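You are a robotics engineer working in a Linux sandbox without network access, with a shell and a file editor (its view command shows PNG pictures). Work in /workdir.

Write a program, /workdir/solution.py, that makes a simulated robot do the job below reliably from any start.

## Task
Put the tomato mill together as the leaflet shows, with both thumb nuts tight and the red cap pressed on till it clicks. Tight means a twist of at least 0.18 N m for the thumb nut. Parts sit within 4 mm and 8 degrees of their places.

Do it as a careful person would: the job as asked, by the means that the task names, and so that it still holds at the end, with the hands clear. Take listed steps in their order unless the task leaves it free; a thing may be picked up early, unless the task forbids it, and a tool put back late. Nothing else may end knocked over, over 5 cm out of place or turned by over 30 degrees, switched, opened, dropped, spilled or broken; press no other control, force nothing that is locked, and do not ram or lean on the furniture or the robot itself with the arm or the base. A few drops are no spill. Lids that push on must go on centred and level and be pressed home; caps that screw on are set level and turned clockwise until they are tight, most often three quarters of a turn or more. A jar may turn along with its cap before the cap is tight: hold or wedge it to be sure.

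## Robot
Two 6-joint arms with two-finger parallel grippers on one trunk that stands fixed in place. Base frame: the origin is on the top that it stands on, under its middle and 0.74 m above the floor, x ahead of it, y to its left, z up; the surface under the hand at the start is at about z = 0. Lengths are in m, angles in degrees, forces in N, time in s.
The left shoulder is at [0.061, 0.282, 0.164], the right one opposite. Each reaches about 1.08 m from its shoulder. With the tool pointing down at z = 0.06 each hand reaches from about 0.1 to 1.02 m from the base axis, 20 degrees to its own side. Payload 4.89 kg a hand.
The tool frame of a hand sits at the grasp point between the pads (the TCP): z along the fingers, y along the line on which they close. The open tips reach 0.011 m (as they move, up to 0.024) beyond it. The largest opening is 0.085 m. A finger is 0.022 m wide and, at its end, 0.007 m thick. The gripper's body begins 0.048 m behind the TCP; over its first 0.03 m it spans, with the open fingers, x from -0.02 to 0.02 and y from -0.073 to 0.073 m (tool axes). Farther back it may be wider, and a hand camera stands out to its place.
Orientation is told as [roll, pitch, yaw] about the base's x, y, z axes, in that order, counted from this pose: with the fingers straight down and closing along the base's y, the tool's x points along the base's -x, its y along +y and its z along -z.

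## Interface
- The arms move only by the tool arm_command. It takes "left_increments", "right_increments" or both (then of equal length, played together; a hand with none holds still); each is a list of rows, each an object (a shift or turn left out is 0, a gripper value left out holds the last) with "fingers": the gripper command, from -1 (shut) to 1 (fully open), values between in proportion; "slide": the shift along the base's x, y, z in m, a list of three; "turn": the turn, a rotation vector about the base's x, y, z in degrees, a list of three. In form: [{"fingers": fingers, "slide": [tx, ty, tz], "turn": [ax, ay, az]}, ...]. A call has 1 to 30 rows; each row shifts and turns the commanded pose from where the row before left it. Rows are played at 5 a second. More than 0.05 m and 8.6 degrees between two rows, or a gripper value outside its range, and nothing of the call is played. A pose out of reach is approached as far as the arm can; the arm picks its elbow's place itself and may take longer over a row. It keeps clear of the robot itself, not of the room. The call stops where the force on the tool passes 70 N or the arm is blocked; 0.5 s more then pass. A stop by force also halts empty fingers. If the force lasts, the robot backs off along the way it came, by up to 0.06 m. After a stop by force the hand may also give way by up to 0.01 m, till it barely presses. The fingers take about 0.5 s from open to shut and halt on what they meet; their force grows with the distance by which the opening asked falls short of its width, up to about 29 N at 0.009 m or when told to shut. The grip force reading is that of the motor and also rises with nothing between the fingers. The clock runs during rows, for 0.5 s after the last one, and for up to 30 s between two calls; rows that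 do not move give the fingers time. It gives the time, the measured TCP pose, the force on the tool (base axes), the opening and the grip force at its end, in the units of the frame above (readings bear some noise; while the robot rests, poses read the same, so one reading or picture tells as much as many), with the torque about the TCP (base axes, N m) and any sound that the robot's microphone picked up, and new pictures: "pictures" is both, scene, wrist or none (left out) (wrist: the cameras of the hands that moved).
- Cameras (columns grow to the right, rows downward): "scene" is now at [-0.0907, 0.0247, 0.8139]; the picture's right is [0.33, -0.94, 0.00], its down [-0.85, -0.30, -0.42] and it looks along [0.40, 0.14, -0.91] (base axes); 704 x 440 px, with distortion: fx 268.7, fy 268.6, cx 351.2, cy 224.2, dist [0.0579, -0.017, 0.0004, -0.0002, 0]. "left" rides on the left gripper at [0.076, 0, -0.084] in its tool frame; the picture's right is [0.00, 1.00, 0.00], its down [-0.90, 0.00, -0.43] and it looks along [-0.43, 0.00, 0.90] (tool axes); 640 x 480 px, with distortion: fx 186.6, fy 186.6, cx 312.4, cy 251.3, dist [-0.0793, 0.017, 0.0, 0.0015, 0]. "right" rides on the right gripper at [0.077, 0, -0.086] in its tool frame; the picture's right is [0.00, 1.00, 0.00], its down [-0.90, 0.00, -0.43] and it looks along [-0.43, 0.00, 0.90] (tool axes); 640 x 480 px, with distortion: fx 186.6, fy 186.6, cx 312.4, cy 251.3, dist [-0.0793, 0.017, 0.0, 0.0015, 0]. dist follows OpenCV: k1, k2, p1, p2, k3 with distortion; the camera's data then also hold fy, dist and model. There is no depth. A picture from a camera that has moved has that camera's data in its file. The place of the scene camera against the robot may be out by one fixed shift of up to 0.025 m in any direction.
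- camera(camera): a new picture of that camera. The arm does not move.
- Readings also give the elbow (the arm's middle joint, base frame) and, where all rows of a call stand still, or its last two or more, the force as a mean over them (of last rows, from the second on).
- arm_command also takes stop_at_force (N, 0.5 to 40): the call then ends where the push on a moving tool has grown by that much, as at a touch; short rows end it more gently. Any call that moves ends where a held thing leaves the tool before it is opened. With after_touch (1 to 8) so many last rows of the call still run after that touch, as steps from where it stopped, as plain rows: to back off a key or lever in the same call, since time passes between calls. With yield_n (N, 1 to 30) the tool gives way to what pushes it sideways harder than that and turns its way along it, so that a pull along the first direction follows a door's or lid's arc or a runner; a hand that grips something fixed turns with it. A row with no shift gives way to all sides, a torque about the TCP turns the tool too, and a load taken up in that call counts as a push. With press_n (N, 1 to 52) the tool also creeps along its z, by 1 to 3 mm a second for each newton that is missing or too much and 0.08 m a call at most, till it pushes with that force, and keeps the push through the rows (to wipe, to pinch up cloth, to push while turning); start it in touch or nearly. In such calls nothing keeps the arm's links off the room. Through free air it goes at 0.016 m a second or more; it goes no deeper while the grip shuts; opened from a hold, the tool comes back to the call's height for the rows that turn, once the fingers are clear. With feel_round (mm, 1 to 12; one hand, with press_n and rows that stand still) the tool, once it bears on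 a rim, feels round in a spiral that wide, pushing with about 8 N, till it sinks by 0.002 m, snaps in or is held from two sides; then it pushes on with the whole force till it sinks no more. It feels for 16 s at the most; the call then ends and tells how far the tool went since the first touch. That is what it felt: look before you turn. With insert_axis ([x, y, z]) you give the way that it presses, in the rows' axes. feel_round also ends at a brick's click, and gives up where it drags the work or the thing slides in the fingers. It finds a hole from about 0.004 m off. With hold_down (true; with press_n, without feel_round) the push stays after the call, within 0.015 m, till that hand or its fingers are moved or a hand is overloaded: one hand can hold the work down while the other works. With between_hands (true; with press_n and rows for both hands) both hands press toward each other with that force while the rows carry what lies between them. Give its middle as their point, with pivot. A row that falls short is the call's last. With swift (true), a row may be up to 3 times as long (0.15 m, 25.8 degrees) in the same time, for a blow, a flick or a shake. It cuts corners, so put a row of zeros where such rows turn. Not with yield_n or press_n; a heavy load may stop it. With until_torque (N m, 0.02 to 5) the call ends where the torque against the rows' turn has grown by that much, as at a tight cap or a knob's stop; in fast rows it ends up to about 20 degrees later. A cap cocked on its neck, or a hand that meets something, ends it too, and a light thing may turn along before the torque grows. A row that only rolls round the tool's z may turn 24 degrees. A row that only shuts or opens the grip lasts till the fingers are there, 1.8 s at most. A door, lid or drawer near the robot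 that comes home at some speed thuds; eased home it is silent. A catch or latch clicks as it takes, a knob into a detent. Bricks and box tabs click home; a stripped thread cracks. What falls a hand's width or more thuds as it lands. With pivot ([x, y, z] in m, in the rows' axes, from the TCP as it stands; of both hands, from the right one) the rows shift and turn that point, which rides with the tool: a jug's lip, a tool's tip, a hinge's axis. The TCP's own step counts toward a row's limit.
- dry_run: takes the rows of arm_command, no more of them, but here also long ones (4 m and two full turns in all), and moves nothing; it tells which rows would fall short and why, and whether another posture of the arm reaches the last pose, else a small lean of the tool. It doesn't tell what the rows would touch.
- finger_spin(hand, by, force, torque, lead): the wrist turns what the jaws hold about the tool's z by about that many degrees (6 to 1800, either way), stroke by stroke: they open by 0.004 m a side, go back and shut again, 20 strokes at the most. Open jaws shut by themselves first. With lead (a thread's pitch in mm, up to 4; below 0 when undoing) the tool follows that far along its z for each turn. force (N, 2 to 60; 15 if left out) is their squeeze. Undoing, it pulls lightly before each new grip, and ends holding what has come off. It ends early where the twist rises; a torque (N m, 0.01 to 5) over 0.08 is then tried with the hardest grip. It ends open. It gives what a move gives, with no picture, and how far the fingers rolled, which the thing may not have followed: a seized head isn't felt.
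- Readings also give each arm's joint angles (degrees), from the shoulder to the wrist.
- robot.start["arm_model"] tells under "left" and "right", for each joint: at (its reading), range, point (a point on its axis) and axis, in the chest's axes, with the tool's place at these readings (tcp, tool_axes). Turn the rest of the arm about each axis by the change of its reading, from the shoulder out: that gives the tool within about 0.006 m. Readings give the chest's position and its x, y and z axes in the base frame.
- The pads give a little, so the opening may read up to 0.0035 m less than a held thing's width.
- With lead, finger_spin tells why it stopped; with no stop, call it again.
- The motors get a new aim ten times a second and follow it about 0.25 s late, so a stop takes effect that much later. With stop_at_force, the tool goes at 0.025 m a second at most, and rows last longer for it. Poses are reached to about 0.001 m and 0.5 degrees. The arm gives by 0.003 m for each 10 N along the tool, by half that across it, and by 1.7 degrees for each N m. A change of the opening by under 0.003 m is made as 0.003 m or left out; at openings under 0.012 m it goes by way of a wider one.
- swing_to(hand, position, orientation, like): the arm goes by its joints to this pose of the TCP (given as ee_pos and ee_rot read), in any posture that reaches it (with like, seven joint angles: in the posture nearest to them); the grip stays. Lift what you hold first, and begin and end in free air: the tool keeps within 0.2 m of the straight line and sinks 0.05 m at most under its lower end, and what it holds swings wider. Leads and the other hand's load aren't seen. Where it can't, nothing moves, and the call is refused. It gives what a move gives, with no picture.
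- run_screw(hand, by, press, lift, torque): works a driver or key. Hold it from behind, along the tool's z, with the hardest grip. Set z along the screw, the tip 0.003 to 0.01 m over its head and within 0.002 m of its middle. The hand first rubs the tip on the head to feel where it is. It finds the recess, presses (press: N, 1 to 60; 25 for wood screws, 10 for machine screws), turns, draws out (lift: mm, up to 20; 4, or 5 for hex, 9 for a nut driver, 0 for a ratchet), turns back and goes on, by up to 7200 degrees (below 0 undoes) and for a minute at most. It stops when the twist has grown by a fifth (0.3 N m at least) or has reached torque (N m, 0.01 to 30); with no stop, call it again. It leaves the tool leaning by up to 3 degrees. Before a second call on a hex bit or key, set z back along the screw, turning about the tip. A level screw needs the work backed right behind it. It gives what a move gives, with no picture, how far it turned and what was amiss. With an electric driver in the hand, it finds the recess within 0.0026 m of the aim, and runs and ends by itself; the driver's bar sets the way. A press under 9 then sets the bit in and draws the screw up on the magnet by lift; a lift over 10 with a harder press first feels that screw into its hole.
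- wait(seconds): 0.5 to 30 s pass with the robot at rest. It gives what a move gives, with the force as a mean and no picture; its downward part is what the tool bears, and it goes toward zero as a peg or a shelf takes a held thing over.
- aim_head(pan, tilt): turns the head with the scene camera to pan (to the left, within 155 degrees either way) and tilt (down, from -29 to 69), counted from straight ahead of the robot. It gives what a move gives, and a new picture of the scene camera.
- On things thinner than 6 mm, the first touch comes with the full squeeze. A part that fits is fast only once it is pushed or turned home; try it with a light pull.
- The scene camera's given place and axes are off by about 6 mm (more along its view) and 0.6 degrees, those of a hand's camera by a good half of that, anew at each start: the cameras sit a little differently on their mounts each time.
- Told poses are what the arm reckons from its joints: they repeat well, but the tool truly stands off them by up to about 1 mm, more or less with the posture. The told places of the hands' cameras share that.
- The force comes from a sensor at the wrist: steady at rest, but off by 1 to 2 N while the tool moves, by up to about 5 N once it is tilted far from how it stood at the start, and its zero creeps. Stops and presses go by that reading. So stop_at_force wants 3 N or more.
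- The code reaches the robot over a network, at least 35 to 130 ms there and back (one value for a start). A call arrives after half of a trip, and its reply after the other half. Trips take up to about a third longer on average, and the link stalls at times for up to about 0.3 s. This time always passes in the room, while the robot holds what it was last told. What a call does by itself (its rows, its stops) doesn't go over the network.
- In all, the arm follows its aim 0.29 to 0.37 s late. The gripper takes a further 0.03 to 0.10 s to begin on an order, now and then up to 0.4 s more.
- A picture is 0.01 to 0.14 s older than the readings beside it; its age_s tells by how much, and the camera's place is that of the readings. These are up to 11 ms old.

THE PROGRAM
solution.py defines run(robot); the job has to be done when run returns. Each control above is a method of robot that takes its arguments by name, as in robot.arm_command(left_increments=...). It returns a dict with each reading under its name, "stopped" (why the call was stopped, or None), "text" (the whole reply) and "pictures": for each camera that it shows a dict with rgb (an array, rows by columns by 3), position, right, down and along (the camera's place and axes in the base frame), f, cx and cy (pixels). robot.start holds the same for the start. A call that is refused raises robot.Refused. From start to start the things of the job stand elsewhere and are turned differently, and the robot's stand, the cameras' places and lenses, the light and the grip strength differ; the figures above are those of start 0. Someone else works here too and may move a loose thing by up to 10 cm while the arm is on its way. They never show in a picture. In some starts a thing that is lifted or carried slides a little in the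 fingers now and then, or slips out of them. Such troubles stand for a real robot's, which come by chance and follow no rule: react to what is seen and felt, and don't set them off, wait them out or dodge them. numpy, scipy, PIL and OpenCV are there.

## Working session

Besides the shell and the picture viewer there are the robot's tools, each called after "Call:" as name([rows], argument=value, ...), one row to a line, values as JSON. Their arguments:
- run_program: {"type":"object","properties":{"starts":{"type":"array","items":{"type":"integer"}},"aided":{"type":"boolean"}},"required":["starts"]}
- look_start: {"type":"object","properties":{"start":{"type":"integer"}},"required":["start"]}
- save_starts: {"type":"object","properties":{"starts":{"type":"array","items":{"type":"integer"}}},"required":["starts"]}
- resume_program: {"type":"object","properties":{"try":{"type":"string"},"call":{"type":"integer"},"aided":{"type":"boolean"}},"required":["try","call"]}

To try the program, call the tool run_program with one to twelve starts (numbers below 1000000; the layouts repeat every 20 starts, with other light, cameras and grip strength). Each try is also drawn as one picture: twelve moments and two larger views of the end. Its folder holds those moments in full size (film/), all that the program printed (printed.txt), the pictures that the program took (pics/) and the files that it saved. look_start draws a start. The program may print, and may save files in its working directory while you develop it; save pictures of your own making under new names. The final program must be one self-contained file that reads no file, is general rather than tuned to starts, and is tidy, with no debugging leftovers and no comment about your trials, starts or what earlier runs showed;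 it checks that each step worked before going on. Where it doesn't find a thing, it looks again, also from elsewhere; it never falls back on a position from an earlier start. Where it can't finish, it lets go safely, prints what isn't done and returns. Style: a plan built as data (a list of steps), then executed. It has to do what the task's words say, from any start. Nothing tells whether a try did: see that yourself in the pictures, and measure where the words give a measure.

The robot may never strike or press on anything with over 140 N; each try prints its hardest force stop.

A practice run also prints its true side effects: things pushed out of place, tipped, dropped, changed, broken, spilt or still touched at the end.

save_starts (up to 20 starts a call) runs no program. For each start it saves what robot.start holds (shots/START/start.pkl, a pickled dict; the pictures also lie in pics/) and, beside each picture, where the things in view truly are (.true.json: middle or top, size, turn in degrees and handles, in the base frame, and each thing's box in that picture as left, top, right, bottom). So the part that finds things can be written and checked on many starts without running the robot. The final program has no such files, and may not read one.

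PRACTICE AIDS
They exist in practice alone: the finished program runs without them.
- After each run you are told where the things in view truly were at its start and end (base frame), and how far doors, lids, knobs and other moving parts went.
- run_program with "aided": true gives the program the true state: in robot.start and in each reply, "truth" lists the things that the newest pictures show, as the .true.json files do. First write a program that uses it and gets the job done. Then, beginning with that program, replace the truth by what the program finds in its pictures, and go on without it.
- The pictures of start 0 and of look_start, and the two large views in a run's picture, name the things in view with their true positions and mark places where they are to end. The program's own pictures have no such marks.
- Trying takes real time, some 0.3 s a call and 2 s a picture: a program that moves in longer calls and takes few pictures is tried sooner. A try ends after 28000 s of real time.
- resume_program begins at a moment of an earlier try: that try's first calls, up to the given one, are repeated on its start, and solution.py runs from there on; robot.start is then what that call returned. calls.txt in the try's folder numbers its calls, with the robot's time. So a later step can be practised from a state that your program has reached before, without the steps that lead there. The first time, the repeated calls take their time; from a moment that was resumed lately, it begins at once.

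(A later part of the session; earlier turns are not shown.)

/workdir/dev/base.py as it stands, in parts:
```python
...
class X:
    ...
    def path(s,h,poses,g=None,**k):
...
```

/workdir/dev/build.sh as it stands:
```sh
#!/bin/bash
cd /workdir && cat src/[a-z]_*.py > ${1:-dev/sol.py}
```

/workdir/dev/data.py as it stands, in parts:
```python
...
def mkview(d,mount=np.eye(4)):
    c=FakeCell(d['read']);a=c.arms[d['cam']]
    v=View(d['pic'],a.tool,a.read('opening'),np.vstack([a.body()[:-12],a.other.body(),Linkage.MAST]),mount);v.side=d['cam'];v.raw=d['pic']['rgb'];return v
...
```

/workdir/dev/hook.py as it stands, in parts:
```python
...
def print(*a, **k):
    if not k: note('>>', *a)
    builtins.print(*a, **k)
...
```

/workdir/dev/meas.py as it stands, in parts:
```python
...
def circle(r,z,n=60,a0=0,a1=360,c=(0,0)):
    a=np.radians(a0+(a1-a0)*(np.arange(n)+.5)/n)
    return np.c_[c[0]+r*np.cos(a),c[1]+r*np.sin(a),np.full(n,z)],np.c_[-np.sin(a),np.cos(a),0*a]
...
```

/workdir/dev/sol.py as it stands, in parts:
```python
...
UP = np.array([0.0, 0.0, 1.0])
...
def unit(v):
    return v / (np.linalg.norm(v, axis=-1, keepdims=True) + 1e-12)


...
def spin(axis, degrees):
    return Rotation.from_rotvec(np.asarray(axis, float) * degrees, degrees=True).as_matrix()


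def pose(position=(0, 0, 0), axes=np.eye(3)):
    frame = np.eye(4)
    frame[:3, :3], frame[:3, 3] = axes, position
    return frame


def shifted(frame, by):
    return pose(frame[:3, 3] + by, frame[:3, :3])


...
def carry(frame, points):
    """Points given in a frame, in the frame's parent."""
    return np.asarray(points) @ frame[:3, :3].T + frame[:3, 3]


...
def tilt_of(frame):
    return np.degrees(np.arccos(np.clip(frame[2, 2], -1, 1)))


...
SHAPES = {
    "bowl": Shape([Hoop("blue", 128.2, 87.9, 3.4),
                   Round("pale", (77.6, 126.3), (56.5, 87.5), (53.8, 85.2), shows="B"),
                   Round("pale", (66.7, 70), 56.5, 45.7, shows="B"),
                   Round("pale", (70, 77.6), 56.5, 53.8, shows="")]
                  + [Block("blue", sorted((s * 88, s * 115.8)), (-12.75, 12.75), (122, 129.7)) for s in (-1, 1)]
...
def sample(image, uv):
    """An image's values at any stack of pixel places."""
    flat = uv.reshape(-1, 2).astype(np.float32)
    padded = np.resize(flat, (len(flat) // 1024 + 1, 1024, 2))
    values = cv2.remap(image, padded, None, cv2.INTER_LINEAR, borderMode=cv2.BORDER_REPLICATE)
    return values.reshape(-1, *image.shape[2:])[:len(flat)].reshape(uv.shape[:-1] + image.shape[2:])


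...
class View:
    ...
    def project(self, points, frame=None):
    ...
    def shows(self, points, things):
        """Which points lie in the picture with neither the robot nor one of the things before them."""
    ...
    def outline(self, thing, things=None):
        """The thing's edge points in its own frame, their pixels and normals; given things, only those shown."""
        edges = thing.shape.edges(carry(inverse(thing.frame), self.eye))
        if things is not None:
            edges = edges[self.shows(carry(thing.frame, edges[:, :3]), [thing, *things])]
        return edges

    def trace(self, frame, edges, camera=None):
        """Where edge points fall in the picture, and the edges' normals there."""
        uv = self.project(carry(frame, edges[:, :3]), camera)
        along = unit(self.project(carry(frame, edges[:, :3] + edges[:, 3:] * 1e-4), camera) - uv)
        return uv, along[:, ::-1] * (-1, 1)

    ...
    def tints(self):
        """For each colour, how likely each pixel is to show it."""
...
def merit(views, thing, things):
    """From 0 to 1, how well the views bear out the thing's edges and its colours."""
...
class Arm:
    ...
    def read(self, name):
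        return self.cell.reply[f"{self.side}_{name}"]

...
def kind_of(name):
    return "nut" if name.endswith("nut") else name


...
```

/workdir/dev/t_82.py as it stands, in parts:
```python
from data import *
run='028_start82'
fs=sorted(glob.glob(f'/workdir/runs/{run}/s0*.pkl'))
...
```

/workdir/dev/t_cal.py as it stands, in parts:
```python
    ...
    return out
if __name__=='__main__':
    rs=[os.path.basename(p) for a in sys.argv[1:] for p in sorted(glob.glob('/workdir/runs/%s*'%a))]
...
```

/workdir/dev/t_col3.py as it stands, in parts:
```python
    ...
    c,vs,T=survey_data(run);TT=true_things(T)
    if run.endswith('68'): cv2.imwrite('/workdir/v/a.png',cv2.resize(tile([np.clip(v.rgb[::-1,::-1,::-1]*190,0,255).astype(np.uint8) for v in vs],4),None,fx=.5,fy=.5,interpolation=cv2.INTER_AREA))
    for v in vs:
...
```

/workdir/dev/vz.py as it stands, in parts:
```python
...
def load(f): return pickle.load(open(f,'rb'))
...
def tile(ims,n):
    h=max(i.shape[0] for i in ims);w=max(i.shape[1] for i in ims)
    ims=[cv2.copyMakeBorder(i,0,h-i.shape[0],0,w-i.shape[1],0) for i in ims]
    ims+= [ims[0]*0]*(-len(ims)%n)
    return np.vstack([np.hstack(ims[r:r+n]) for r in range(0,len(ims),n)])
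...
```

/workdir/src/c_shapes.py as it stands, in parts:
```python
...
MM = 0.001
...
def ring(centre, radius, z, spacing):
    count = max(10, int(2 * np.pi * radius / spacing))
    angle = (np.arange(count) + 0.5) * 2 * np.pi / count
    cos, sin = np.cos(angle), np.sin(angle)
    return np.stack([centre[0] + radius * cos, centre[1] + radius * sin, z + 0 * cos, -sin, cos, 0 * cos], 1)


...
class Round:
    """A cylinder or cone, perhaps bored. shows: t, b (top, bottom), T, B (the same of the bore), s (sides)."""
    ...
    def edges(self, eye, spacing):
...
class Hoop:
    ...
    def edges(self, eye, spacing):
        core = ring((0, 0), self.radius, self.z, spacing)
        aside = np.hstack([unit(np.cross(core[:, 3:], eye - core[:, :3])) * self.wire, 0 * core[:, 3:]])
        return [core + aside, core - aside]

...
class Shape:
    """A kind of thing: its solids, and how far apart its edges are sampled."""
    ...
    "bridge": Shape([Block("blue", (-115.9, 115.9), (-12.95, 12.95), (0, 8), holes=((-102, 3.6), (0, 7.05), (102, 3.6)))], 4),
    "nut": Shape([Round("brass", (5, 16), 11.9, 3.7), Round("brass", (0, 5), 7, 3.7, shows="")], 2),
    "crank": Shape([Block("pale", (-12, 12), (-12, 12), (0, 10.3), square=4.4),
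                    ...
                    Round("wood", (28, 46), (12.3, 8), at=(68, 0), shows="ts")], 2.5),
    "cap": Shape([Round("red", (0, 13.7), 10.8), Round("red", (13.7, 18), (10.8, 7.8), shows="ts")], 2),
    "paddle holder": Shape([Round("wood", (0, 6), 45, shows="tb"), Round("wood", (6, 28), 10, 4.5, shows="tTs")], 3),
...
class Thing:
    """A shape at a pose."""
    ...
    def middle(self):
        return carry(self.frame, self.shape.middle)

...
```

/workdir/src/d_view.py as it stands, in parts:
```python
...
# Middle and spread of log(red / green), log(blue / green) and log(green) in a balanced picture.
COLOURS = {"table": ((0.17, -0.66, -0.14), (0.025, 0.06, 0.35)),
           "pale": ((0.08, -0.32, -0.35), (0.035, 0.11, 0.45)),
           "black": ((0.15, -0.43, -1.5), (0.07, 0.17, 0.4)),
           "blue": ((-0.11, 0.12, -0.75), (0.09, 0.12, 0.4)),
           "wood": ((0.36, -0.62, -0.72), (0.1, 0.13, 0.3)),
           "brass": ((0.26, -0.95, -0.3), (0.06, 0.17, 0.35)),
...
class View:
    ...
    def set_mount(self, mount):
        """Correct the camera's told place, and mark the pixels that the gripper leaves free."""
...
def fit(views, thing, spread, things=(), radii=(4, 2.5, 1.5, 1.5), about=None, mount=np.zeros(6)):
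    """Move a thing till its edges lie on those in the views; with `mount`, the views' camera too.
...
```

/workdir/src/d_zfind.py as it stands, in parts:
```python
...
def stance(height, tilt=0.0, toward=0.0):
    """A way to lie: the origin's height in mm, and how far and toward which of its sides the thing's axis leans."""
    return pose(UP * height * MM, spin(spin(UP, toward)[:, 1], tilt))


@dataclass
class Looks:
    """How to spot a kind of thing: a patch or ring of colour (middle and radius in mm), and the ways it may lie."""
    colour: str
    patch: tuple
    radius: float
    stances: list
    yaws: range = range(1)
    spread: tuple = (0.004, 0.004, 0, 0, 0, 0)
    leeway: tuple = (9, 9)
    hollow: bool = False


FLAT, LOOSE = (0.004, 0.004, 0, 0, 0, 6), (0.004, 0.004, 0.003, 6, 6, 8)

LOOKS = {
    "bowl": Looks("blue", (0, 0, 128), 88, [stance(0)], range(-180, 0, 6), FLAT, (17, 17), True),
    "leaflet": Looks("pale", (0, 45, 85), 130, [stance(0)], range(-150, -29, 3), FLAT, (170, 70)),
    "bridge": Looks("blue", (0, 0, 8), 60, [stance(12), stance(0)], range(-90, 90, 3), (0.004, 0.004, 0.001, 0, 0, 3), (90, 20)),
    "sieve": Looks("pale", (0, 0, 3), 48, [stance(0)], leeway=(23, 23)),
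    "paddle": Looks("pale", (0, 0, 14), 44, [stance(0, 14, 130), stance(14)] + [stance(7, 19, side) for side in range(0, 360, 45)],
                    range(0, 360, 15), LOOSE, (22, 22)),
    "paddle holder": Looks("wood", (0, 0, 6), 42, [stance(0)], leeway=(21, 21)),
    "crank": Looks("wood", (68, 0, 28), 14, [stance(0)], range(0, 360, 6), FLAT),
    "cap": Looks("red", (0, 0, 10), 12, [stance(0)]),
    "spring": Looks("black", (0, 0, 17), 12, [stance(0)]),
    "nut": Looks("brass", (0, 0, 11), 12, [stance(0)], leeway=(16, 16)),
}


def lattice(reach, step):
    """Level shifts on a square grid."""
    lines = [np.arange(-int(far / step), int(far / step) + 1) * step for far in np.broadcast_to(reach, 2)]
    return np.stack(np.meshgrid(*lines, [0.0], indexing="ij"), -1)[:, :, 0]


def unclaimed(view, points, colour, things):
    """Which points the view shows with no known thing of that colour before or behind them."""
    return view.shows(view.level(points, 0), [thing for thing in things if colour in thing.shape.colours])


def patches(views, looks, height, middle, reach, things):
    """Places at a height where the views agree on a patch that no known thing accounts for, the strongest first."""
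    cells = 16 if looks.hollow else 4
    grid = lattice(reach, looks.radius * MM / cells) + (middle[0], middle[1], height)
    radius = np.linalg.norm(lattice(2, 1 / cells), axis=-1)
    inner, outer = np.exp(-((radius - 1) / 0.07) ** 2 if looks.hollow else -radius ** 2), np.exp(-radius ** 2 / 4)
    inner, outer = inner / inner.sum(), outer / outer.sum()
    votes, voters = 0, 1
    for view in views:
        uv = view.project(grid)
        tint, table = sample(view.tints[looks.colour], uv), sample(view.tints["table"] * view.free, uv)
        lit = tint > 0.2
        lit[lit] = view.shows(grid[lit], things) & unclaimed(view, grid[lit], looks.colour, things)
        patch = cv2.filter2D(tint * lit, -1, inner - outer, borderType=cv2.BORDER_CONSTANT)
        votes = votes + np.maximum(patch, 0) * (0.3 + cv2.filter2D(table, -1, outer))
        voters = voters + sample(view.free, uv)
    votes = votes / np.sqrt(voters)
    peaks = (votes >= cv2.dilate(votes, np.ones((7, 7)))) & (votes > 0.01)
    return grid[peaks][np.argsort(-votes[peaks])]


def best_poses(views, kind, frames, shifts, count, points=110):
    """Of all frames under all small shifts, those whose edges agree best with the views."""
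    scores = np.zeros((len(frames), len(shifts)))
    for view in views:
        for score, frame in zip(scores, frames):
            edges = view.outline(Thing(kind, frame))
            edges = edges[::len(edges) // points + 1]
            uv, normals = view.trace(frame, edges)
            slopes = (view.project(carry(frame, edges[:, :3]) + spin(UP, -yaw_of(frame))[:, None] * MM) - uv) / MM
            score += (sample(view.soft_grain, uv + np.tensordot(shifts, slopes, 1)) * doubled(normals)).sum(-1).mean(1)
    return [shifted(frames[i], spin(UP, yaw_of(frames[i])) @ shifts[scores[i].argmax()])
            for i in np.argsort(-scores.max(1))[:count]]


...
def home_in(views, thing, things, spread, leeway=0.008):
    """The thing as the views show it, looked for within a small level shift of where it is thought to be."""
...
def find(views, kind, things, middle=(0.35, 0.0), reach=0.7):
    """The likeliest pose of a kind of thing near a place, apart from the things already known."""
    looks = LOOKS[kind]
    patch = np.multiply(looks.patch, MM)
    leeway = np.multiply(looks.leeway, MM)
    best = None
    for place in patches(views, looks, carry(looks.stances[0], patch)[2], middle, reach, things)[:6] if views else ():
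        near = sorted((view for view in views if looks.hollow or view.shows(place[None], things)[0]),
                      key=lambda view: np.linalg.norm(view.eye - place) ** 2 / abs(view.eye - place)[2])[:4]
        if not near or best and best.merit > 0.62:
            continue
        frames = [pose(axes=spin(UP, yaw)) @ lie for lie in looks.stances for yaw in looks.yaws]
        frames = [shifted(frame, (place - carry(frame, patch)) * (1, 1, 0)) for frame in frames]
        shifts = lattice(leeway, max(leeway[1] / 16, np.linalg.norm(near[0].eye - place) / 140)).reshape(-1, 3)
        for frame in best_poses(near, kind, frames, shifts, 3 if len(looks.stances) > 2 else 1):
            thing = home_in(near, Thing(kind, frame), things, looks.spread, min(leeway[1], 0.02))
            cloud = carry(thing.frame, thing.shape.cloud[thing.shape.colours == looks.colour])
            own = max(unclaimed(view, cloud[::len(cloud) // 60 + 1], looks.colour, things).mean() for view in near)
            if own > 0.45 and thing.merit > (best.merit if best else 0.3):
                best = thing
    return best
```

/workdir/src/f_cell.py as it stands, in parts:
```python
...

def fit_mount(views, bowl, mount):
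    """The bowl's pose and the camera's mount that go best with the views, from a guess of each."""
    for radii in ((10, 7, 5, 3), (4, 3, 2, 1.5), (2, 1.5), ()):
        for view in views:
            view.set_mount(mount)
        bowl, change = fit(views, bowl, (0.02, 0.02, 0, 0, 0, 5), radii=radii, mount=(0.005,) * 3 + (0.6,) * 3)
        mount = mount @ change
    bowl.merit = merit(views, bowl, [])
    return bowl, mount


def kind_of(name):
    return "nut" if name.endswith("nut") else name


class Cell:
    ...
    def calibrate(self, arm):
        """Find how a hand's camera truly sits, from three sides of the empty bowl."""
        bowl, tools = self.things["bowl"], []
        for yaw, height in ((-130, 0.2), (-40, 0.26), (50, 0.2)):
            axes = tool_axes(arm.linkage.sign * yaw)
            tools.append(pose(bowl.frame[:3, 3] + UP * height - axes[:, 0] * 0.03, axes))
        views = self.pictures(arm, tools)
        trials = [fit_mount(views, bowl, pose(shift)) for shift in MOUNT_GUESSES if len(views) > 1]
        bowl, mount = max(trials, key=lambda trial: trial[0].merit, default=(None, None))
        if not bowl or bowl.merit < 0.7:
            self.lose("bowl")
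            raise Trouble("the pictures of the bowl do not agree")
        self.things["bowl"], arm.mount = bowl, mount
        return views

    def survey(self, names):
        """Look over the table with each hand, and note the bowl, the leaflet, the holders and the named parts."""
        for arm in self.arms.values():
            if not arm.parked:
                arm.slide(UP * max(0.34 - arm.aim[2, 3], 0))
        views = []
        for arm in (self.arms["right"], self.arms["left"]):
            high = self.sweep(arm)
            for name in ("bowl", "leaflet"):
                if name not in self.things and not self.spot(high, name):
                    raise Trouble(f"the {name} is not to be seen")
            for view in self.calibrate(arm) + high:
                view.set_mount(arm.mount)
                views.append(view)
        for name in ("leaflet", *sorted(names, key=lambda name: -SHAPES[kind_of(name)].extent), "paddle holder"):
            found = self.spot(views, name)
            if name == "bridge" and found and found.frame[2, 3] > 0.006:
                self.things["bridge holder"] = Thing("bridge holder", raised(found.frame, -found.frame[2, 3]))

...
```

```bash
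cd /workdir; python3 - <<'E'
p='src/f_cell.py';s=open(p).read()
old=s[s.index('def fit_mount'):s.index('def kind_of')]
new='''def remount(views, mount):
    for view in views:
        view.set_mount(mount)
    return views


def fit_mount(views, bowl, mount):
    """The bowl's pose and the camera's mount that go best with the views, from a guess of each."""
    for radii in ((10, 7, 5, 3), (4, 3, 2, 1.5), (2, 1.5)):
        bowl, change = fit(remount(views, mount), bowl, (0.02, 0.02, 0, 0, 0, 5), radii=radii, mount=(0.005,) * 3 + (0.6,) * 3)
        mount = mount @ change
    bowl.merit = merit(remount(views, mount), bowl, [])
    return bowl, mount


'''
s=s.replace(old,new)
s=s.replace('''            for view in self.calibrate(arm) + high:
                view.set_mount(arm.mount)
                views.append(view)
''','''            close = self.calibrate(arm)
            views += remount(close + high, arm.mount)
''').replace("bowl.merit < 0.7:","bowl.merit < 0.74:")
open(p,'w').write(s)
p='src/d_view.py';s=open(p).read()
s=s.replace('(0.025, 0.06, 0.35)','(0.025, 0.06, 0.25)').replace('((0.08, -0.32, -0.35), (0.035, 0.11, 0.45))','((0.08, -0.32, -0.3), (0.035, 0.11, 0.38))').replace('((0.15, -0.43, -1.5), (0.07, 0.17, 0.4))','((0.15, -0.44, -1.4), (0.07, 0.17, 0.33))').replace('(0.36, -0.62, -0.72)','(0.36, -0.62, -0.68)')
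open(p,'w').write(s)
E
cd dev; ./build.sh; F=1 python3 t_find2.py 027
cd ..; for d in runs/028_start*; do grep DROP $d/trace.txt | sed "s/^/$(basename $d | sed 's/028_start//') /" | python3 -c "
import sys,re
for l in sys.stdin:
    a=l.split('|'); 
    try: t=eval(a[3])
    except Exception as e: t=None
    if not t or t.get('tilt',0)>3 or t['centre'][2]>0.03: print(a[0].replace('DROP ',''),a[1], t and ([round(x*1000) for x in t['centre']], t['yaw'], t.get('tilt')))
"; done;  grep -h DROP runs/028_start*/trace.txt | wc -l
```

```text
66 42s bow 1(87) lea 1(85) bri 1(78) pad 1(59) sie 0(78) cra 1(55) spr 1(77) nut 1(72) nut 0(73) cap 0(70) pad 0(66) | false  pad 31 spr 32    
67 39s bow 1(86) lea 1(81) bri 1(78) pad 1(53) sie 1(78) cra 1(58) spr 1(68) nut 1(59) nut 1(47) cap 0(69) pad 0(60) | false  pad 30    cra 30 
68 43s bow 1(81) lea 7(66) bri 2(78) pad 3(42) sie 0(74) cra 1(50) spr 1(68) nut 1(58) nut 1(38) cap 1(72) pad 0(64) | false       
69 37s bow 0(86) lea 2(90) bri 1(77) pad 1(51) sie 1(78) cra 0(65) spr 1(86) nut 1(61) nut 1(60) cap 1(66) pad 1(65) | false  pad 30 spr 36    
70 33s bow 0(86) lea 1(85) bri 1(77) pad 2(68) sie 1(76) cra 1(58) spr 3(78) nut 1(67) nut 1(60) cap 2(70) pad !!9(49) | false  pad 31     
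71 37s bow 0(83) lea 0(89) bri 1(74) pad 2(49) sie 1(76) cra 1(66) spr 1(63) nut 0(63) nut 1(54) cap 1(69) pad 2(54) | false  pad 34   nut 41  
72 41s bow 1(85) lea 4(74) bri 1(75) pad 1(50) sie 1(78) cra 1(58) spr 1(79) nut 1(65) nut 1(45) cap 1(72) pad 0(63) | false   spr 50   cra 34 
73 45s bow 1(82) lea NONE bri 3(78) pad 2(55) sie 2(77) cra 1(61) spr 1(85) nut 1(61) nut 3(54) cap 2(67) pad 2(57) | false sie 31     cra 33 
74 38s bow 1(87) lea 2(88) bri 1(78) pad 1(61) sie 1(80) cra 1(57) spr 1(76) nut 1(63) nut 1(54) cap 2(75) pad 1(61) | false sie 31 pad 38 spr 43  nut 30  
75 38s bow 0(83) lea 2(91) bri 2(76) pad 3(57) sie 0(78) cra 2(62) spr 2(85) nut 2(71) nut 1(64) cap 1(77) pad !!7(44) | false  pad 49 spr 35    
76 37s bow 0(85) lea 1(89) bri 1(75) pad 1(62) sie 3(74) cra 1(60) spr 2(81) nut 0(64) nut 0(57) cap 2(65) pad 1(56) | false       
77 40s bow 0(86) lea 1(88) bri 1(68) pad 3(47) sie 0(75) cra 3(53) spr 1(77) nut 1(62) nut 1(52) cap 2(61) pad 1(61) | false       
78 first nut   128 135 135  None
78 crank   152 158 158  None
78 cap   167 173 173  None
79 paddle   66 72 78  ([427, 58, 25], -70.0, 120)
79 spring   90 96 102  ([313, 248, 11], -105.0, 90)
79 first nut   135 141 141  None
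79 second nut   152 159 159  None
79 crank   180 186 186  None
79 cap   197 203 203  None
80 second nut   149 155 161  ([312, 65, 97], -123.0, 172)
80 crank   179 185 191  ([253, -132, 13], 80.0, 87)
80 cap   202 208 214  ([386, -265, 9], -135.0, 180)
81 paddle   69 75 81  ([435, 210, 45], 58.0, 12)
81 spring   91 97 103  ([251, 91, 11], -149.0, 90)
81 second nut   143 149 155  ([405, -61, 10], 22.0, 50)
81 crank   165 171 177  ([528, 123, 13], -106.0, 87)
81 cap   187 193 199  ([299, 182, 9], 28.0, 180)
83 paddle   75 81 87  ([349, -301, 44], -16.0, 15)
83 spring   100 106 112  ([298, -261, 11], 32.0, 90)
83 bridge   122 128 134  ([472, 135, 13], 89.0, 122)
83 crank   163 169 175  ([429, 268, 13], 118.0, 87)
83 cap   186 192 198  ([434, -121, 9], -77.0, 180)
84 paddle   74 80 86  ([290, 60, 121], -71.0, 7)
84 spring   96 102 102  None
84 bridge   113 119 119  None
84 first nut   129 135 135  None
84 second nut   144 150 150  None
84 crank   160 166 166  None
84 cap   176 182 182  None
85 paddle   70 76 82  ([346, 108, 121], -104.0, 7)
85 spring   91 97 103  ([305, 86, 85], -28.0, 96)
85 bridge   113 117 121  ([465, 356, 8], 137.0, 163)
85 second nut   154 161 167  ([358, -200, 11], 16.0, 164)
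86 first nut   147 153 159  ([424, -228, 12], -19.0, 90)
86 second nut   169 175 181  ([494, 228, 10], -180.0, 50)
86 cap   214 220 226  ([486, -218, 11], -89.0, 85)
87 paddle   63 69 75  ([555, 113, 44], -145.0, 14)
87 spring   88 95 101  ([434, 289, 16], 125.0, 180)
87 bridge   111 117 123  ([378, -18, 134], -81.0, 0)
87 crank   177 183 189  ([272, -268, 13], 96.0, 87)
87 cap   199 205 207  ([251, 386, 9], -29.0, 180)
88 spring   112 118 124  ([520, -231, 11], 91.0, 90)
88 first nut   141 147 153  ([422, -44, 8], 114.0, 180)
88 crank   174 180 186  ([359, -115, 21], -73.0, 87)
88 cap   196 202 208  ([306, -106, 11], -96.0, 87)
89 paddle   78 84 90  ([345, 117, 44], -91.0, 14)
89 spring   100 106 112  ([327, 326, 11], -45.0, 90)
89 bridge   122 128 134  ([338, 94, 73], -39.0, 37)
89 first nut   143 149 155  ([296, -106, 8], -141.0, 180)
89 crank   188 194 200  ([320, -61, 12], 65.0, 89)
89 cap   209 215 221  ([358, 301, 9], -21.0, 180)
63
```

```bash
cd /workdir; python3 - <<'E'
import pickle,glob
for r in ('78','84'):
    for f in sorted(glob.glob(f'runs/028_start{r}/s0*.pkl'))[18:40:2]:
        d=pickle.load(open(f,'rb'));print(r,f[-8:-4],d['truth'] and len(d['truth']),end='; ')
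    print()
E
tail -5 runs/028_start84/trace.txt | cut -c1-200; tail -3 runs/028_start84/printed.txt
```

```text
78 0065 12; 78 0075 10; 78 0085 12; 78 0095 12; 78 0105 12; 78 0120 10; 78 0133 []; 78 0138 []; 78 0154 []; 78 0158 []; 78 0169 []; 
84 0078 12; 84 0082 12; 84 0086 12; 84 0098 []; 84 0102 []; 84 0115 []; 84 0119 []; 84 0131 []; 84 0135 []; 84 0146 []; 84 0150 []; 
[166] grasp cap left (0, 0, 8) turn 0 lean 0 cost 0.0
[169] recheck cap [512.3 252.5   0. ] yaw 0.00 tilt 0.0 m0.75
[174] picked cap opening 21.8 t=396 held [  0.4    0.01 -26.2 ] yaw 0.10 tilt 0.1
   [175 t=398] heard: thud
DROP cap | 176 182 182 | [467. 183.  97.] thud | None
```

```bash
cd /workdir/dev; cat > drops.py <<'E'
from data import *
np.set_printoptions(precision=1,suppress=True,linewidth=200)
def drops(pat='028'):
    out=[]
    for d in sorted(glob.glob(f'/workdir/runs/{pat}*')):
        for l in open(d+'/trace.txt'):
            if l.startswith('DROP'):
                a=l.split('|');t=eval(a[3])
                if t:
                    n=list(map(int,a[1].split()));fs=sorted(glob.glob(d+'/s0*.pkl'));num=lambda f:int(f[-8:-4])
                    out.append(dict(run=os.path.basename(d),name=a[0][5:].strip(),t=t,place=np.array([float(x) for x in a[2].split(']')[0].strip(' [').split()])/1000,far=[f for f in fs if n[0]<num(f)<=n[1]],near=[f for f in fs if n[1]<num(f)<=n[2]]))
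    return out
def views_of(fs):
    ds=[load(f) for f in fs];return [mkview(d,d['state']['arms'][d['cam']]['mount']) for d in ds]
def crop(v,p,half,size=200,text='',things=()):
    u=v.project(np.array(p,float));k=size/2/(half*186/np.linalg.norm(v.eye-p))
    M=np.array([[-k,0,size/2+k*u[0]],[0,-k,size/2+k*u[1]]])
    im=cv2.warpAffine(np.clip(v.rgb[...,::-1]*190,0,255).astype(np.uint8),M,(size,size),flags=cv2.INTER_CUBIC);cv2.putText(im,text,(2,12),0,.45,(0,0,0))
    for t in things:
        e=v.outline(t,[])
        for u in (v.project(carry(t.frame,e[:,:3]))@M[:,:2].T+M[:,2]): cv2.circle(im,(int(u[0]*16),int(u[1]*16)),12,(0,255,0),-1,cv2.LINE_AA,4)
    return im
if __name__=='__main__':
    ims=[]
    for D in drops():
        k=kind_of(D['name'])
        if k in sys.argv[1:] and (D['t'].get('tilt',0)>3 or len(ims)<3):
            vs=views_of(D['near'])
            ims+=([crop(v,np.array(D['t']['centre']),SHAPES[k].extent*1.35,160,'%s %s'%(D['run'][-2:],D['t'].get('tilt'))) for v in vs]+[np.zeros((160,160,3),np.uint8)]*3)[:3]
    cv2.imwrite('/workdir/v/a.png',tile(ims,9))
E
python3 drops.py nut cap
```

```text
(no output)
```

View /workdir/v/a.png

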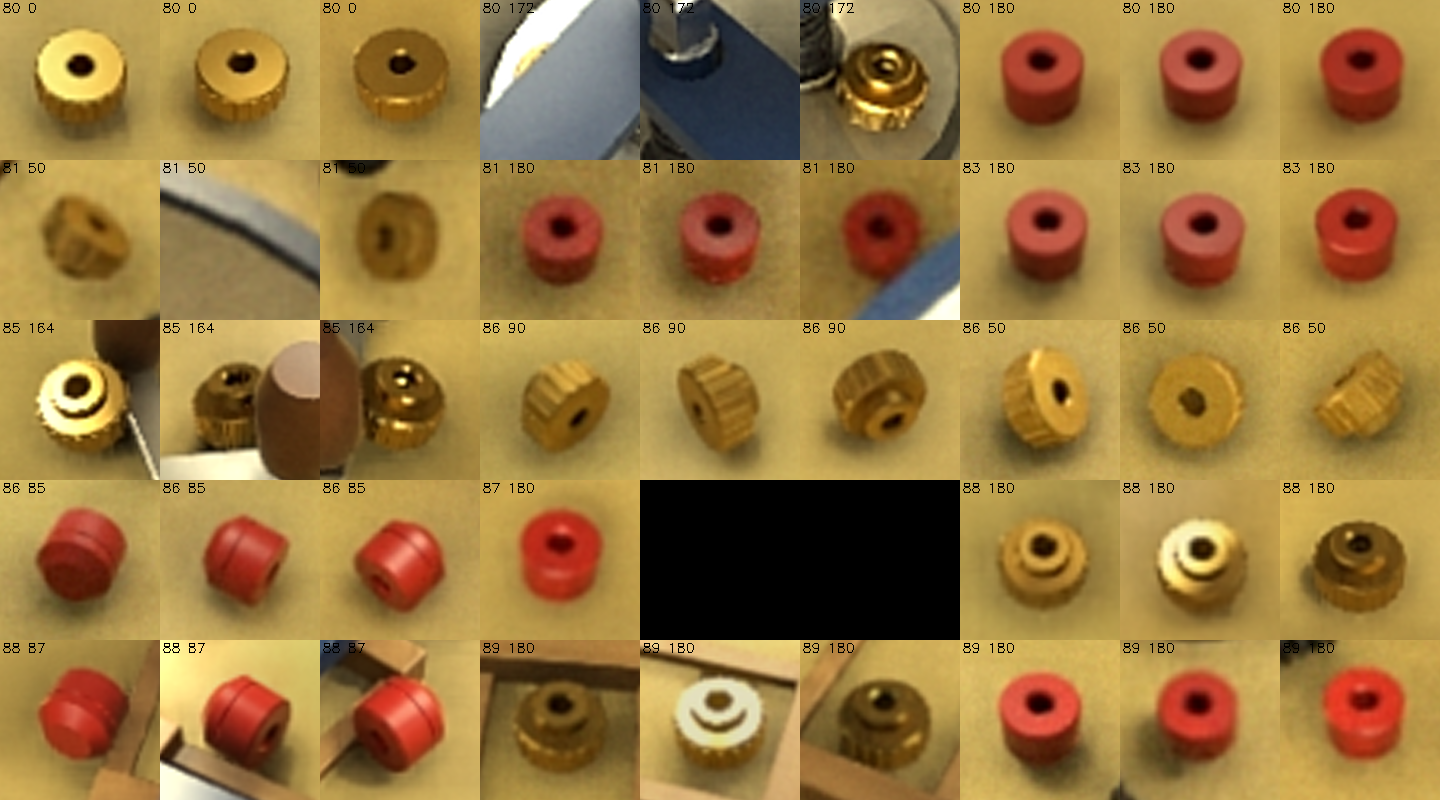

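```bash
cd /workdir; python3 - <<'E'
p='src/d_zfind.py';s=open(p).read()
old=s[s.index('@dataclass\nclass Looks'):s.index('def lattice')]
new='''@dataclass
class Looks:
    """How to spot a kind of thing: a patch or ring of colour (middle and radius in mm), and the ways it may lie.

    stances: as it is laid out; tumbles: (tilt, toward) after a fall.
    """
    colour: str
    patch: tuple
    radius: float
    stances: list
    yaws: range = range(1)
    spread: tuple = (0.004, 0.004, 0, 0, 0, 0)
    leeway: tuple = (9, 9)
    tumbles: tuple = ()
    hollow: bool = False


def tumbles(tilts, sides=(0,)):
    return tuple((tilt, side) for tilt in tilts for side in sides)


FLAT, LOOSE = (0.004, 0.004, 0, 0, 0, 6), (0.004, 0.004, 0.003, 6, 6, 8)
ANY_TILT = tumbles((20, 50, 70, 90, 110, 135, 160, 180))

LOOKS = {
    "bowl": Looks("blue", (0, 0, 128), 88, [stance(0)], range(-180, 0, 6), FLAT, (17, 17), hollow=True),
    "leaflet": Looks("pale", (0, 45, 85), 130, [stance(0)], range(-150, -29, 3), FLAT, (170, 70)),
    "bridge": Looks("blue", (0, 0, 8), 60, [stance(12), stance(0)], range(-90, 90, 3), (0.004, 0.004, 0.001, 0, 0, 3), (90, 20),
                    tumbles((4,), (0, 180)) + tumbles((20,), (90, 270))),
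    "sieve": Looks("pale", (0, 0, 3), 48, [stance(0)], leeway=(23, 23), tumbles=tumbles((8, 18))),
    "paddle": Looks("pale", (0, 0, 14), 44, [stance(0, 14, 130), stance(14)] + [stance(7, 19, side) for side in range(0, 360, 45)],
                    range(0, 360, 15), LOOSE, (22, 22), tumbles((120,), range(0, 360, 30))),
    "paddle holder": Looks("wood", (0, 0, 6), 42, [stance(0)], leeway=(21, 21)),
    "crank": Looks("wood", (68, 0, 28), 14, [stance(0)], range(0, 360, 6), FLAT,
                   tumbles=tumbles((87, 115), (90, 270)) + tumbles((153,), (180,))),
    "cap": Looks("red", (0, 0, 10), 12, [stance(0)], tumbles=ANY_TILT),
    "spring": Looks("black", (0, 0, 17), 12, [stance(0)], tumbles=ANY_TILT[:4]),
    "nut": Looks("brass", (0, 0, 11), 12, [stance(0)], leeway=(16, 16), tumbles=ANY_TILT),
}


'''
s=s.replace(old,new)
old=s[s.index('def patches'):s.index('def best_poses')]
new='''def patches(views, looks, things, middle, reach, heights):
    """Places where the views agree on a patch that no known thing accounts for: (strength, place), the strongest first."""
    cells = 16 if looks.hollow else 4
    grid = lattice(reach, looks.radius * MM / cells)[:, :, None] + [(middle[0], middle[1], z) for z in heights]
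    radius = np.linalg.norm(lattice(2, 1 / cells), axis=-1)
    inner, outer = np.exp(-((radius - 1) / 0.07) ** 2 if looks.hollow else -radius ** 2), np.exp(-radius ** 2 / 4)
    inner, outer = inner / inner.sum(), outer / outer.sum()
    votes, voters = np.zeros(grid.shape[:3]), 1
    for view in views:
        uv = view.project(grid)
        tint, table = sample(view.tints[looks.colour], uv), sample(view.tints["table"] * view.free, uv)
        lit = tint > 0.2
        lit[lit] = view.shows(grid[lit], things) & unclaimed(view, grid[lit], looks.colour, things)
        patch = cv2.filter2D(tint * lit, -1, inner - outer, borderType=cv2.BORDER_CONSTANT)
        votes += np.atleast_3d(np.maximum(patch, 0) * (0.3 + cv2.filter2D(table, -1, outer)))
        voters = voters + sample(view.free, uv)
    votes /= np.sqrt(voters)
    peaks = (votes >= cv2.dilate(votes.max(2), np.ones((7, 7)))[..., None]) & (votes > 0.01)
    return sorted(zip(votes[peaks], grid[peaks]), key=lambda patch: -patch[0])


'''
s=s.replace(old,new)
s=s.replace("for place in patches(views, looks, carry(looks.stances[0], patch)[2], middle, reach, things)[:6] if views else ():","for _, place in patches(views, looks, things, middle, reach, carry(looks.stances[0], patch)[2:])[:6]:")
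s+='''

def resting(kind, axes):
    """The frame of a thing that is turned so and touches the table."""
    return pose(UP * -(SHAPES[kind].edges(axes[0] * 9)[:, :3] @ axes[2]).min(), axes)


def find_tumbled(views, kind, things, middle):
    """The likeliest pose of a part close to a place, at any height and however it has come to lie."""
    looks = LOOKS[kind]
    patch, leeway = np.multiply(looks.patch, MM), np.multiply(looks.leeway, MM)
    turns = range(0, 360, looks.yaws.step if len(looks.yaws) > 1 else 20)
    found = []
    for _, place in patches(views, looks, things, middle, looks.radius * MM + 0.03, np.arange(0.004, 0.2, 0.004))[:1]:
        shifts = lattice(leeway, max(leeway[1] / 16, np.linalg.norm(views[0].eye - place) / 140)).reshape(-1, 3)
        for lie in looks.stances + [resting(kind, stance(0, *tumble)[:3, :3]) for tumble in looks.tumbles]:
            above = place[2] - carry(lie, patch)[2]
            frames = [pose(UP * above * (above > 0.012), spin(UP, yaw)) @ lie for yaw in (turns if tilt_of(lie) % 180 else looks.yaws)]
            frames = [shifted(frame, (place - carry(frame, patch)) * (1, 1, 0)) for frame in frames]
            frame = best_poses(views, kind, frames, shifts, 1)[0]
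            found.append(home_in(views, Thing(kind, frame), things, LOOSE, 0.003))
    return found
'''
open(p,'w').write(s)
p='src/c_shapes.py';s=open(p).read()
s=s.replace('''Shape([Round("brass", (5, 16), 11.9, 3.7), Round("brass", (0, 5), 7, 3.7, shows="")], 2)''','''Shape([Round("brass", (7, 16), 11.9, 3.7), Round("brass", (3.5, 7), (6.5, 11.9), 3.7, shows="s"),
                  Round("brass", (0, 3.5), 6.5, 3.7, shows="bBs")], 2)''')
s=s.replace('''Round("red", (0, 13.7), 10.8)''','''Round("red", (0, 13.7), 10.8, 3.6, shows="tbBs")''')
open(p,'w').write(s)
E
cd dev; ./build.sh; cat > t_tumble.py <<'E'
from drops import *
from multiprocessing import Pool
def known(D,fs):
    st=load(fs[0])['state'];return [Thing(k,f) for n,(k,f,m) in st['things'].items() if n!=D['name']]
CENTRE={'nut':8,'cap':9,'spring':16,'sieve':10,'paddle':45,'bridge':4}
def centre(t): return carry(t.frame,(.034,0,.023) if t.kind=='crank' else (0,0,CENTRE[t.kind]*MM))
def one(D):
    k=kind_of(D['name']);vs=views_of(D['near']);things=known(D,D['near']);t=D['t'];t0=time.time()
    mid=np.array(t['centre'])
    if k=='crank': mid=patches(vs,LOOKS[k],things,mid,.06,[.012,.028])[0][1]
    F=sorted(find_tumbled(vs,k,things,mid),key=lambda f:-f.merit)
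    tt=t.get('tilt',0)
    if k in('spring','bridge'): tt=min(tt,180-tt)
    if not F: return '%s %s tilt %d NONE'%(D['run'][-2:],k,tt),None
    b=F[0];e=np.linalg.norm(centre(b)-t['centre'])*1000;dt=abs(tilt_of(b.frame)-tt)
    rest=[f for f in F if np.degrees(np.arccos(np.clip(f.frame[:3,2]@b.frame[:3,2],-1,1)))>30][:1]
    l='%s %-6s z%3d tilt %3d | %s m%.2f tilt %3.0f e%.1f'%(D['run'][-2:],k,t['centre'][2]*1000,tt,'!!' if e>4 or dt>12 else '  ',b.merit,tilt_of(b.frame),e)+''.join(' | next m%.2f tilt %3.0f'%(f.merit,tilt_of(f.frame)) for f in rest)+' %.0fs'%(time.time()-t0)
    if k=='paddle': l+=' toward %.0f z %.0f'%(np.degrees(np.arctan2(-b.frame[2,1],-b.frame[2,0])),b.frame[2,3]*1000)
    return l,([crop(v,centre(b),SHAPES[k].extent*1.35,160,'%s %s'%(D['run'][-2:],tt),[b]) for v in vs]+[np.zeros((160,160,3),np.uint8)]*3)[:3],b.frame
if __name__=='__main__':
    Ds=sorted([D for D in drops() if kind_of(D['name']) in sys.argv[1:] and D['near']],key=lambda D:kind_of(D['name']));ims=[];fr={}
    with Pool(2) as p:
        for D,r in zip(Ds,p.imap(one,Ds)):
            print(r[0],flush=True);ims+=r[1] or []
            if r[1]: fr[D['run'],D['name']]=r[2]
    cv2.imwrite('/workdir/v/a.png',tile(ims,9));pickle.dump(fr,open('/workdir/v/fr_%s.pkl'%'_'.join(sys.argv[1:]),'wb'))
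E
python3 t_tumble.py nut cap spring
```

```text
80 cap    z  9 tilt 180 |    m0.84 tilt 177 e0.9 | next m0.76 tilt   3 1s
81 cap    z  9 tilt 180 |    m0.74 tilt 178 e1.2 | next m0.71 tilt   3 1s
83 cap    z  9 tilt 180 |    m0.82 tilt 177 e1.5 | next m0.75 tilt   3 1s
86 cap    z 11 tilt  85 |    m0.63 tilt  85 e0.9 | next m0.60 tilt 160 1s
87 cap    z  9 tilt 180 | !! m0.76 tilt 150 e22.6 | next m0.75 tilt  25 0s
88 cap    z 11 tilt  87 |    m0.58 tilt  88 e0.4 | next m0.51 tilt  19 1s
89 cap    z  9 tilt 180 |    m0.76 tilt 177 e1.1 | next m0.75 tilt   4 1s
80 nut    z  8 tilt   0 |    m0.65 tilt   2 e0.6 | next m0.42 tilt 157 1s
80 nut    z 97 tilt 172 | !! m0.38 tilt  57 e10.4 | next m0.24 tilt 115 2s
81 nut    z  8 tilt   0 |    m0.68 tilt   4 e1.3 | next m0.58 tilt 175 1s
81 nut    z 10 tilt  50 | !! m0.63 tilt   6 e3.2 | next m0.55 tilt 172 1s
85 nut    z  8 tilt   0 |    m0.63 tilt   4 e0.5 | next m0.47 tilt 171 1s
85 nut    z 11 tilt 164 |    m0.48 tilt 164 e1.3 | next m0.46 tilt  10 2s
86 nut    z 12 tilt  90 | !! m0.45 tilt  10 e3.9 | next m0.39 tilt  93 1s
86 nut    z 10 tilt  50 |    m0.50 tilt  46 e1.0 | next m0.38 tilt 137 1s
87 nut    z  8 tilt   0 |    m0.67 tilt   2 e0.5 | next m0.51 tilt 170 2s
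87 nut    z  8 tilt   0 |    m0.69 tilt   2 e1.4 | next m0.59 tilt 161 1s
88 nut    z  8 tilt 180 |    m0.63 tilt 171 e1.0 | next m0.55 tilt  11 1s
89 nut    z  8 tilt 180 |    m0.56 tilt 172 e1.4 | next m0.45 tilt   5 2s
89 nut    z  8 tilt   0 |    m0.64 tilt   7 e2.0 | next m0.48 tilt 174 1s
79 spring z 11 tilt  90 |    m0.54 tilt  92 e1.0 | next m0.27 tilt   2 1s
81 spring z 11 tilt  90 |    m0.61 tilt  93 e1.8 | next m0.56 tilt  18 1s
83 spring z 11 tilt  90 |    m0.70 tilt  90 e0.4 | next m0.44 tilt  55 1s
85 spring z 85 tilt  84 | !! m0.31 tilt  21 e17.4 | next m0.18 tilt  67 1s
87 spring z 16 tilt   0 |    m0.82 tilt   1 e1.1 | next m0.37 tilt  74 1s
88 spring z 11 tilt  90 |    m0.70 tilt  90 e0.9 | next m0.41 tilt  53 1s
89 spring z 11 tilt  90 |    m0.63 tilt  89 e0.7 | next m0.42 tilt  53 1s
```

```bash
cd /workdir/dev; cat > t_nutgeo.py <<'E'
from drops import *
S=[]
for D in drops():
    if 'nut' in D['name'] and D['near'] and D['t'].get('tilt',0) in(180,90,0) and D['run'][-2:] in('88','89','86','80'):
        S.append((D,views_of(D['near'])))
ims=[]
for D,vs in S:
    t=D['t'];tl=t.get('tilt',0);c=np.array(t['centre'])
    if tl==90:
        fr=[pose(c,spin(UP,y)@spin((0,1,0),90))@pose((0,0,-.008)) for y in range(0,360,5)]
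        b=max((home_in(vs,Thing('nut',f),[],FLAT,.001) for f in fr),key=lambda t:t.merit)
    else: b=home_in(vs,Thing('nut',pose(c*(1,1,0)+UP*.016*(tl>0),spin((0,1,0),tl))),[],(.004,.004,0,0,0,0),.002)
    print(D['run'],tl,b.merit,b.frame[:3,3]*1000,c*1000)
    if tl or len(ims)<3: ims+=[crop(v,c,.02,280,'',[b]) for v in vs]
cv2.imwrite('/workdir/v/a.png',tile(ims,6))
E
python3 t_nutgeo.py
```

```text
028_start80 0 0.6408399471112908 [ 366.  -158.6    0. ] [ 366. -159.    8.]
028_start86 90 0.45241271625077273 [ 420.4 -236.    12. ] [ 424. -228.   12.]
028_start88 180 0.6481266135142805 [420.9 -43.9  16. ] [422. -44.   8.]
028_start89 180 0.5321183826721129 [ 296.6 -106.3   16. ] [ 296. -106.    8.]
028_start89 0 0.6351711618569886 [ 448.1 -109.2    0. ] [ 447. -110.    8.]
```

View /workdir/v/a.png

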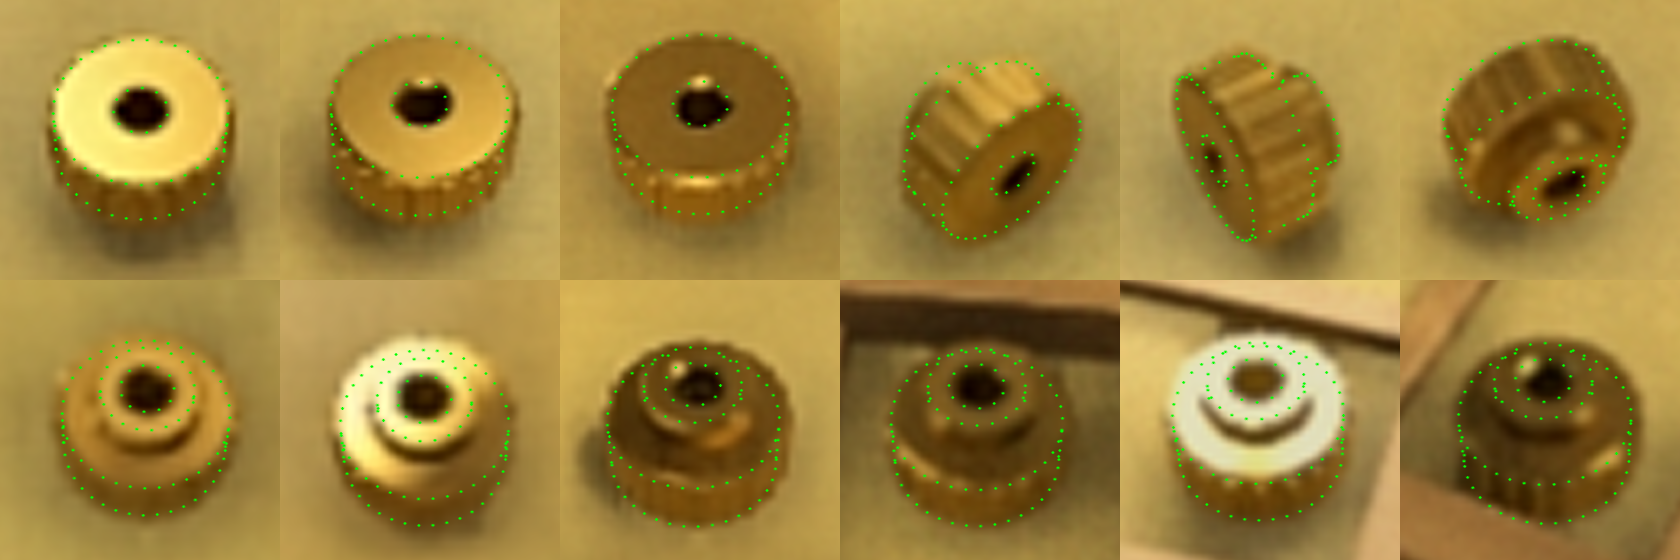

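```bash
cd /workdir; python3 - <<'E'
p='src/c_shapes.py';s=open(p).read()
s=s.replace('''Shape([Round("brass", (7, 16), 11.9, 3.7), Round("brass", (3.5, 7), (6.5, 11.9), 3.7, shows="s"),
                  Round("brass", (0, 3.5), 6.5, 3.7, shows="bBs")], 2)''','''Shape([Round("brass", (5, 16), 12, 3.6), Round("brass", (0, 5), 7.2, 3.6, shows="tbBs")], 2)''')
open(p,'w').write(s)
p='src/d_zfind.py';s=open(p).read()
s=s.replace('''    tumbles: tuple = ()
''','''    tumbles: tuple = ()
    ends: tuple = ()
''').replace('''tumbles: (tilt, toward) after a fall.''','''tumbles: (tilt, toward) after a fall; ends: (height, whether it has a hole) of each.''')
s=s.replace('''[stance(0)], tumbles=ANY_TILT),''','''[stance(0)], tumbles=ANY_TILT, ends=((0, True), (18, False))),''').replace('''leeway=(16, 16), tumbles=ANY_TILT),''','''leeway=(16, 16), tumbles=ANY_TILT, ends=((0, True), (16, True))),''')
s=s[:s.index('def find_tumbled')]+'''def ends_agree(views, thing, things):
    """From -1 to 1, how well a round part's ends show a dark hole where they have one, and none where they have none."""
    votes, weights = 0.0, 0.3
    for z, holed in LOOKS[thing.kind].ends:
        outward = thing.frame[:3, 2] * np.sign(z * MM - thing.shape.middle[2])
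        hole, face = (carry(thing.frame, ring((0, 0), radius * MM, z * MM, 1)[:, :3]) for radius in (1.2, 5.5))
        for view in views:
            facing = outward @ unit(view.eye - hole[0])
            if facing > 0.2 and view.shows(hole + outward * MM, things).all():
                inside, around = (sample(view.rgb, view.project(points))[:, 0] for points in (hole, face))
                dark = np.interp(np.percentile(inside, 30) / np.median(around), (0.55, 0.85), (1, -1))
                votes, weights = votes + facing * (dark if holed else -dark), weights + facing
    return votes / weights


def find_tumbled(views, kind, things, middle):
    """The likeliest pose of a part close to a place, at any height and however it has come to lie."""
    looks = LOOKS[kind]
    patch, leeway = np.multiply(looks.patch, MM), np.multiply(looks.leeway, MM)
    turns = range(0, 360, looks.yaws.step if len(looks.yaws) > 1 else 20)
    found = []
    for _, place in patches(views, looks, things, middle, looks.radius * MM + 0.03, np.arange(0.004, 0.2, 0.004))[:1]:
        shifts = lattice(leeway, max(leeway[1] / 16, np.linalg.norm(views[0].eye - place) / 140)).reshape(-1, 3)
        for lie in looks.stances + [resting(kind, stance(0, *tumble)[:3, :3]) for tumble in looks.tumbles]:
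            above = place[2] - carry(lie, patch)[2]
            frames = [pose(UP * above * (above > 0.012), spin(UP, yaw)) @ lie for yaw in (turns if tilt_of(lie) % 180 else looks.yaws)]
            frames = [shifted(frame, (place - carry(frame, patch)) * (1, 1, 0)) for frame in frames]
            for frame in best_poses(views, kind, frames, shifts, 3):
                thing = home_in(views, Thing(kind, frame), things, LOOSE if above > 0.012 else (0.004, 0.004, 0.0005, 3, 3, 8), 0.003)
                thing.ends = ends_agree(views, thing, things)
                thing.merit += 0.12 * thing.ends
                found.append(thing)
    return found
'''
open(p,'w').write(s)
E
cd dev; ./build.sh; sed -i "s/'%s %-6s z%3d tilt %3d | %s m%.2f tilt %3.0f e%.1f'%(D\['run'\]\[-2:\],k,t\['centre'\]\[2\]\*1000,tt,'!!' if e>4 or dt>12 else '  ',b.merit,/'%s %-6s z%3d tilt %3d | %s m%.2f (%.1f) tilt %3.0f e%.1f'%(D['run'][-2:],k,t['centre'][2]*1000,tt,'!!' if e>4 or dt>12 else '  ',b.merit,b.ends,/" t_tumble.py; python3 t_tumble.py nut cap spring
```

```text
80 cap    z  9 tilt 180 |    m0.95 (0.9) tilt 178 e0.8 | next m0.67 tilt  11 2s
81 cap    z  9 tilt 180 |    m0.84 (0.9) tilt 178 e1.1 | next m0.65 tilt  10 2s
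83 cap    z  9 tilt 180 |    m0.92 (0.9) tilt 178 e1.5 | next m0.67 tilt  10 2s
86 cap    z 11 tilt  85 | !! m0.70 (0.9) tilt  23 e1.6 | next m0.67 tilt  87 2s
87 cap    z  9 tilt 180 | !! m0.84 (0.8) tilt  46 e23.5 | next m0.78 tilt 150 1s
88 cap    z 11 tilt  87 |    m0.63 (0.4) tilt  88 e0.4 | next m0.62 tilt  19 2s
89 cap    z  9 tilt 180 |    m0.87 (0.9) tilt 177 e1.1 | next m0.65 tilt   2 2s
80 nut    z  8 tilt   0 |    m0.77 (0.9) tilt   1 e0.4 | next m0.57 tilt 164 2s
80 nut    z 97 tilt 172 | !! m0.18 (-0.7) tilt  62 e18.5 | next m0.15 tilt 126 3s
81 nut    z  8 tilt   0 |    m0.79 (0.9) tilt   2 e1.1 | next m0.73 tilt 178 3s
81 nut    z 10 tilt  50 | !! m0.53 (-0.9) tilt   3 e2.5 | next m0.43 tilt  54 3s
85 nut    z  8 tilt   0 |    m0.75 (0.9) tilt   1 e0.8 | next m0.54 tilt 163 2s
85 nut    z 11 tilt 164 |    m0.60 (0.9) tilt 164 e0.9 | next m0.49 tilt  20 3s
86 nut    z 12 tilt  90 |    m0.61 (0.8) tilt  89 e0.7 | next m0.33 tilt  18 2s
86 nut    z 10 tilt  50 |    m0.63 (0.8) tilt  51 e1.1 | next m0.48 tilt  22 2s
87 nut    z  8 tilt   0 |    m0.81 (0.9) tilt   2 e0.6 | next m0.57 tilt 158 2s
87 nut    z  8 tilt   0 |    m0.81 (0.8) tilt   1 e1.1 | next m0.74 tilt 163 2s
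88 nut    z  8 tilt 180 |    m0.73 (0.9) tilt 179 e0.5 | next m0.63 tilt   8 2s
89 nut    z  8 tilt 180 |    m0.65 (0.9) tilt 178 e0.7 | next m0.52 tilt   2 2s
89 nut    z  8 tilt   0 |    m0.77 (0.9) tilt   1 e1.5 | next m0.56 tilt 176 2s
79 spring z 11 tilt  90 |    m0.55 (0.0) tilt  90 e1.3 | next m0.53 tilt  88 1s
81 spring z 11 tilt  90 |    m0.62 (0.0) tilt  92 e2.0 | next m0.60 tilt  88 2s
83 spring z 11 tilt  90 |    m0.70 (0.0) tilt  89 e0.4 | next m0.70 tilt  89 1s
85 spring z 85 tilt  84 | !! m0.31 (0.0) tilt  21 e17.4 | next m0.27 tilt  50 2s
87 spring z 16 tilt   0 |    m0.81 (0.0) tilt   1 e1.1 | next m0.36 tilt  70 1s
88 spring z 11 tilt  90 |    m0.70 (0.0) tilt  90 e1.2 | next m0.70 tilt  90 1s
89 spring z 11 tilt  90 |    m0.63 (0.0) tilt  90 e0.9 | next m0.63 tilt  89 1s
```

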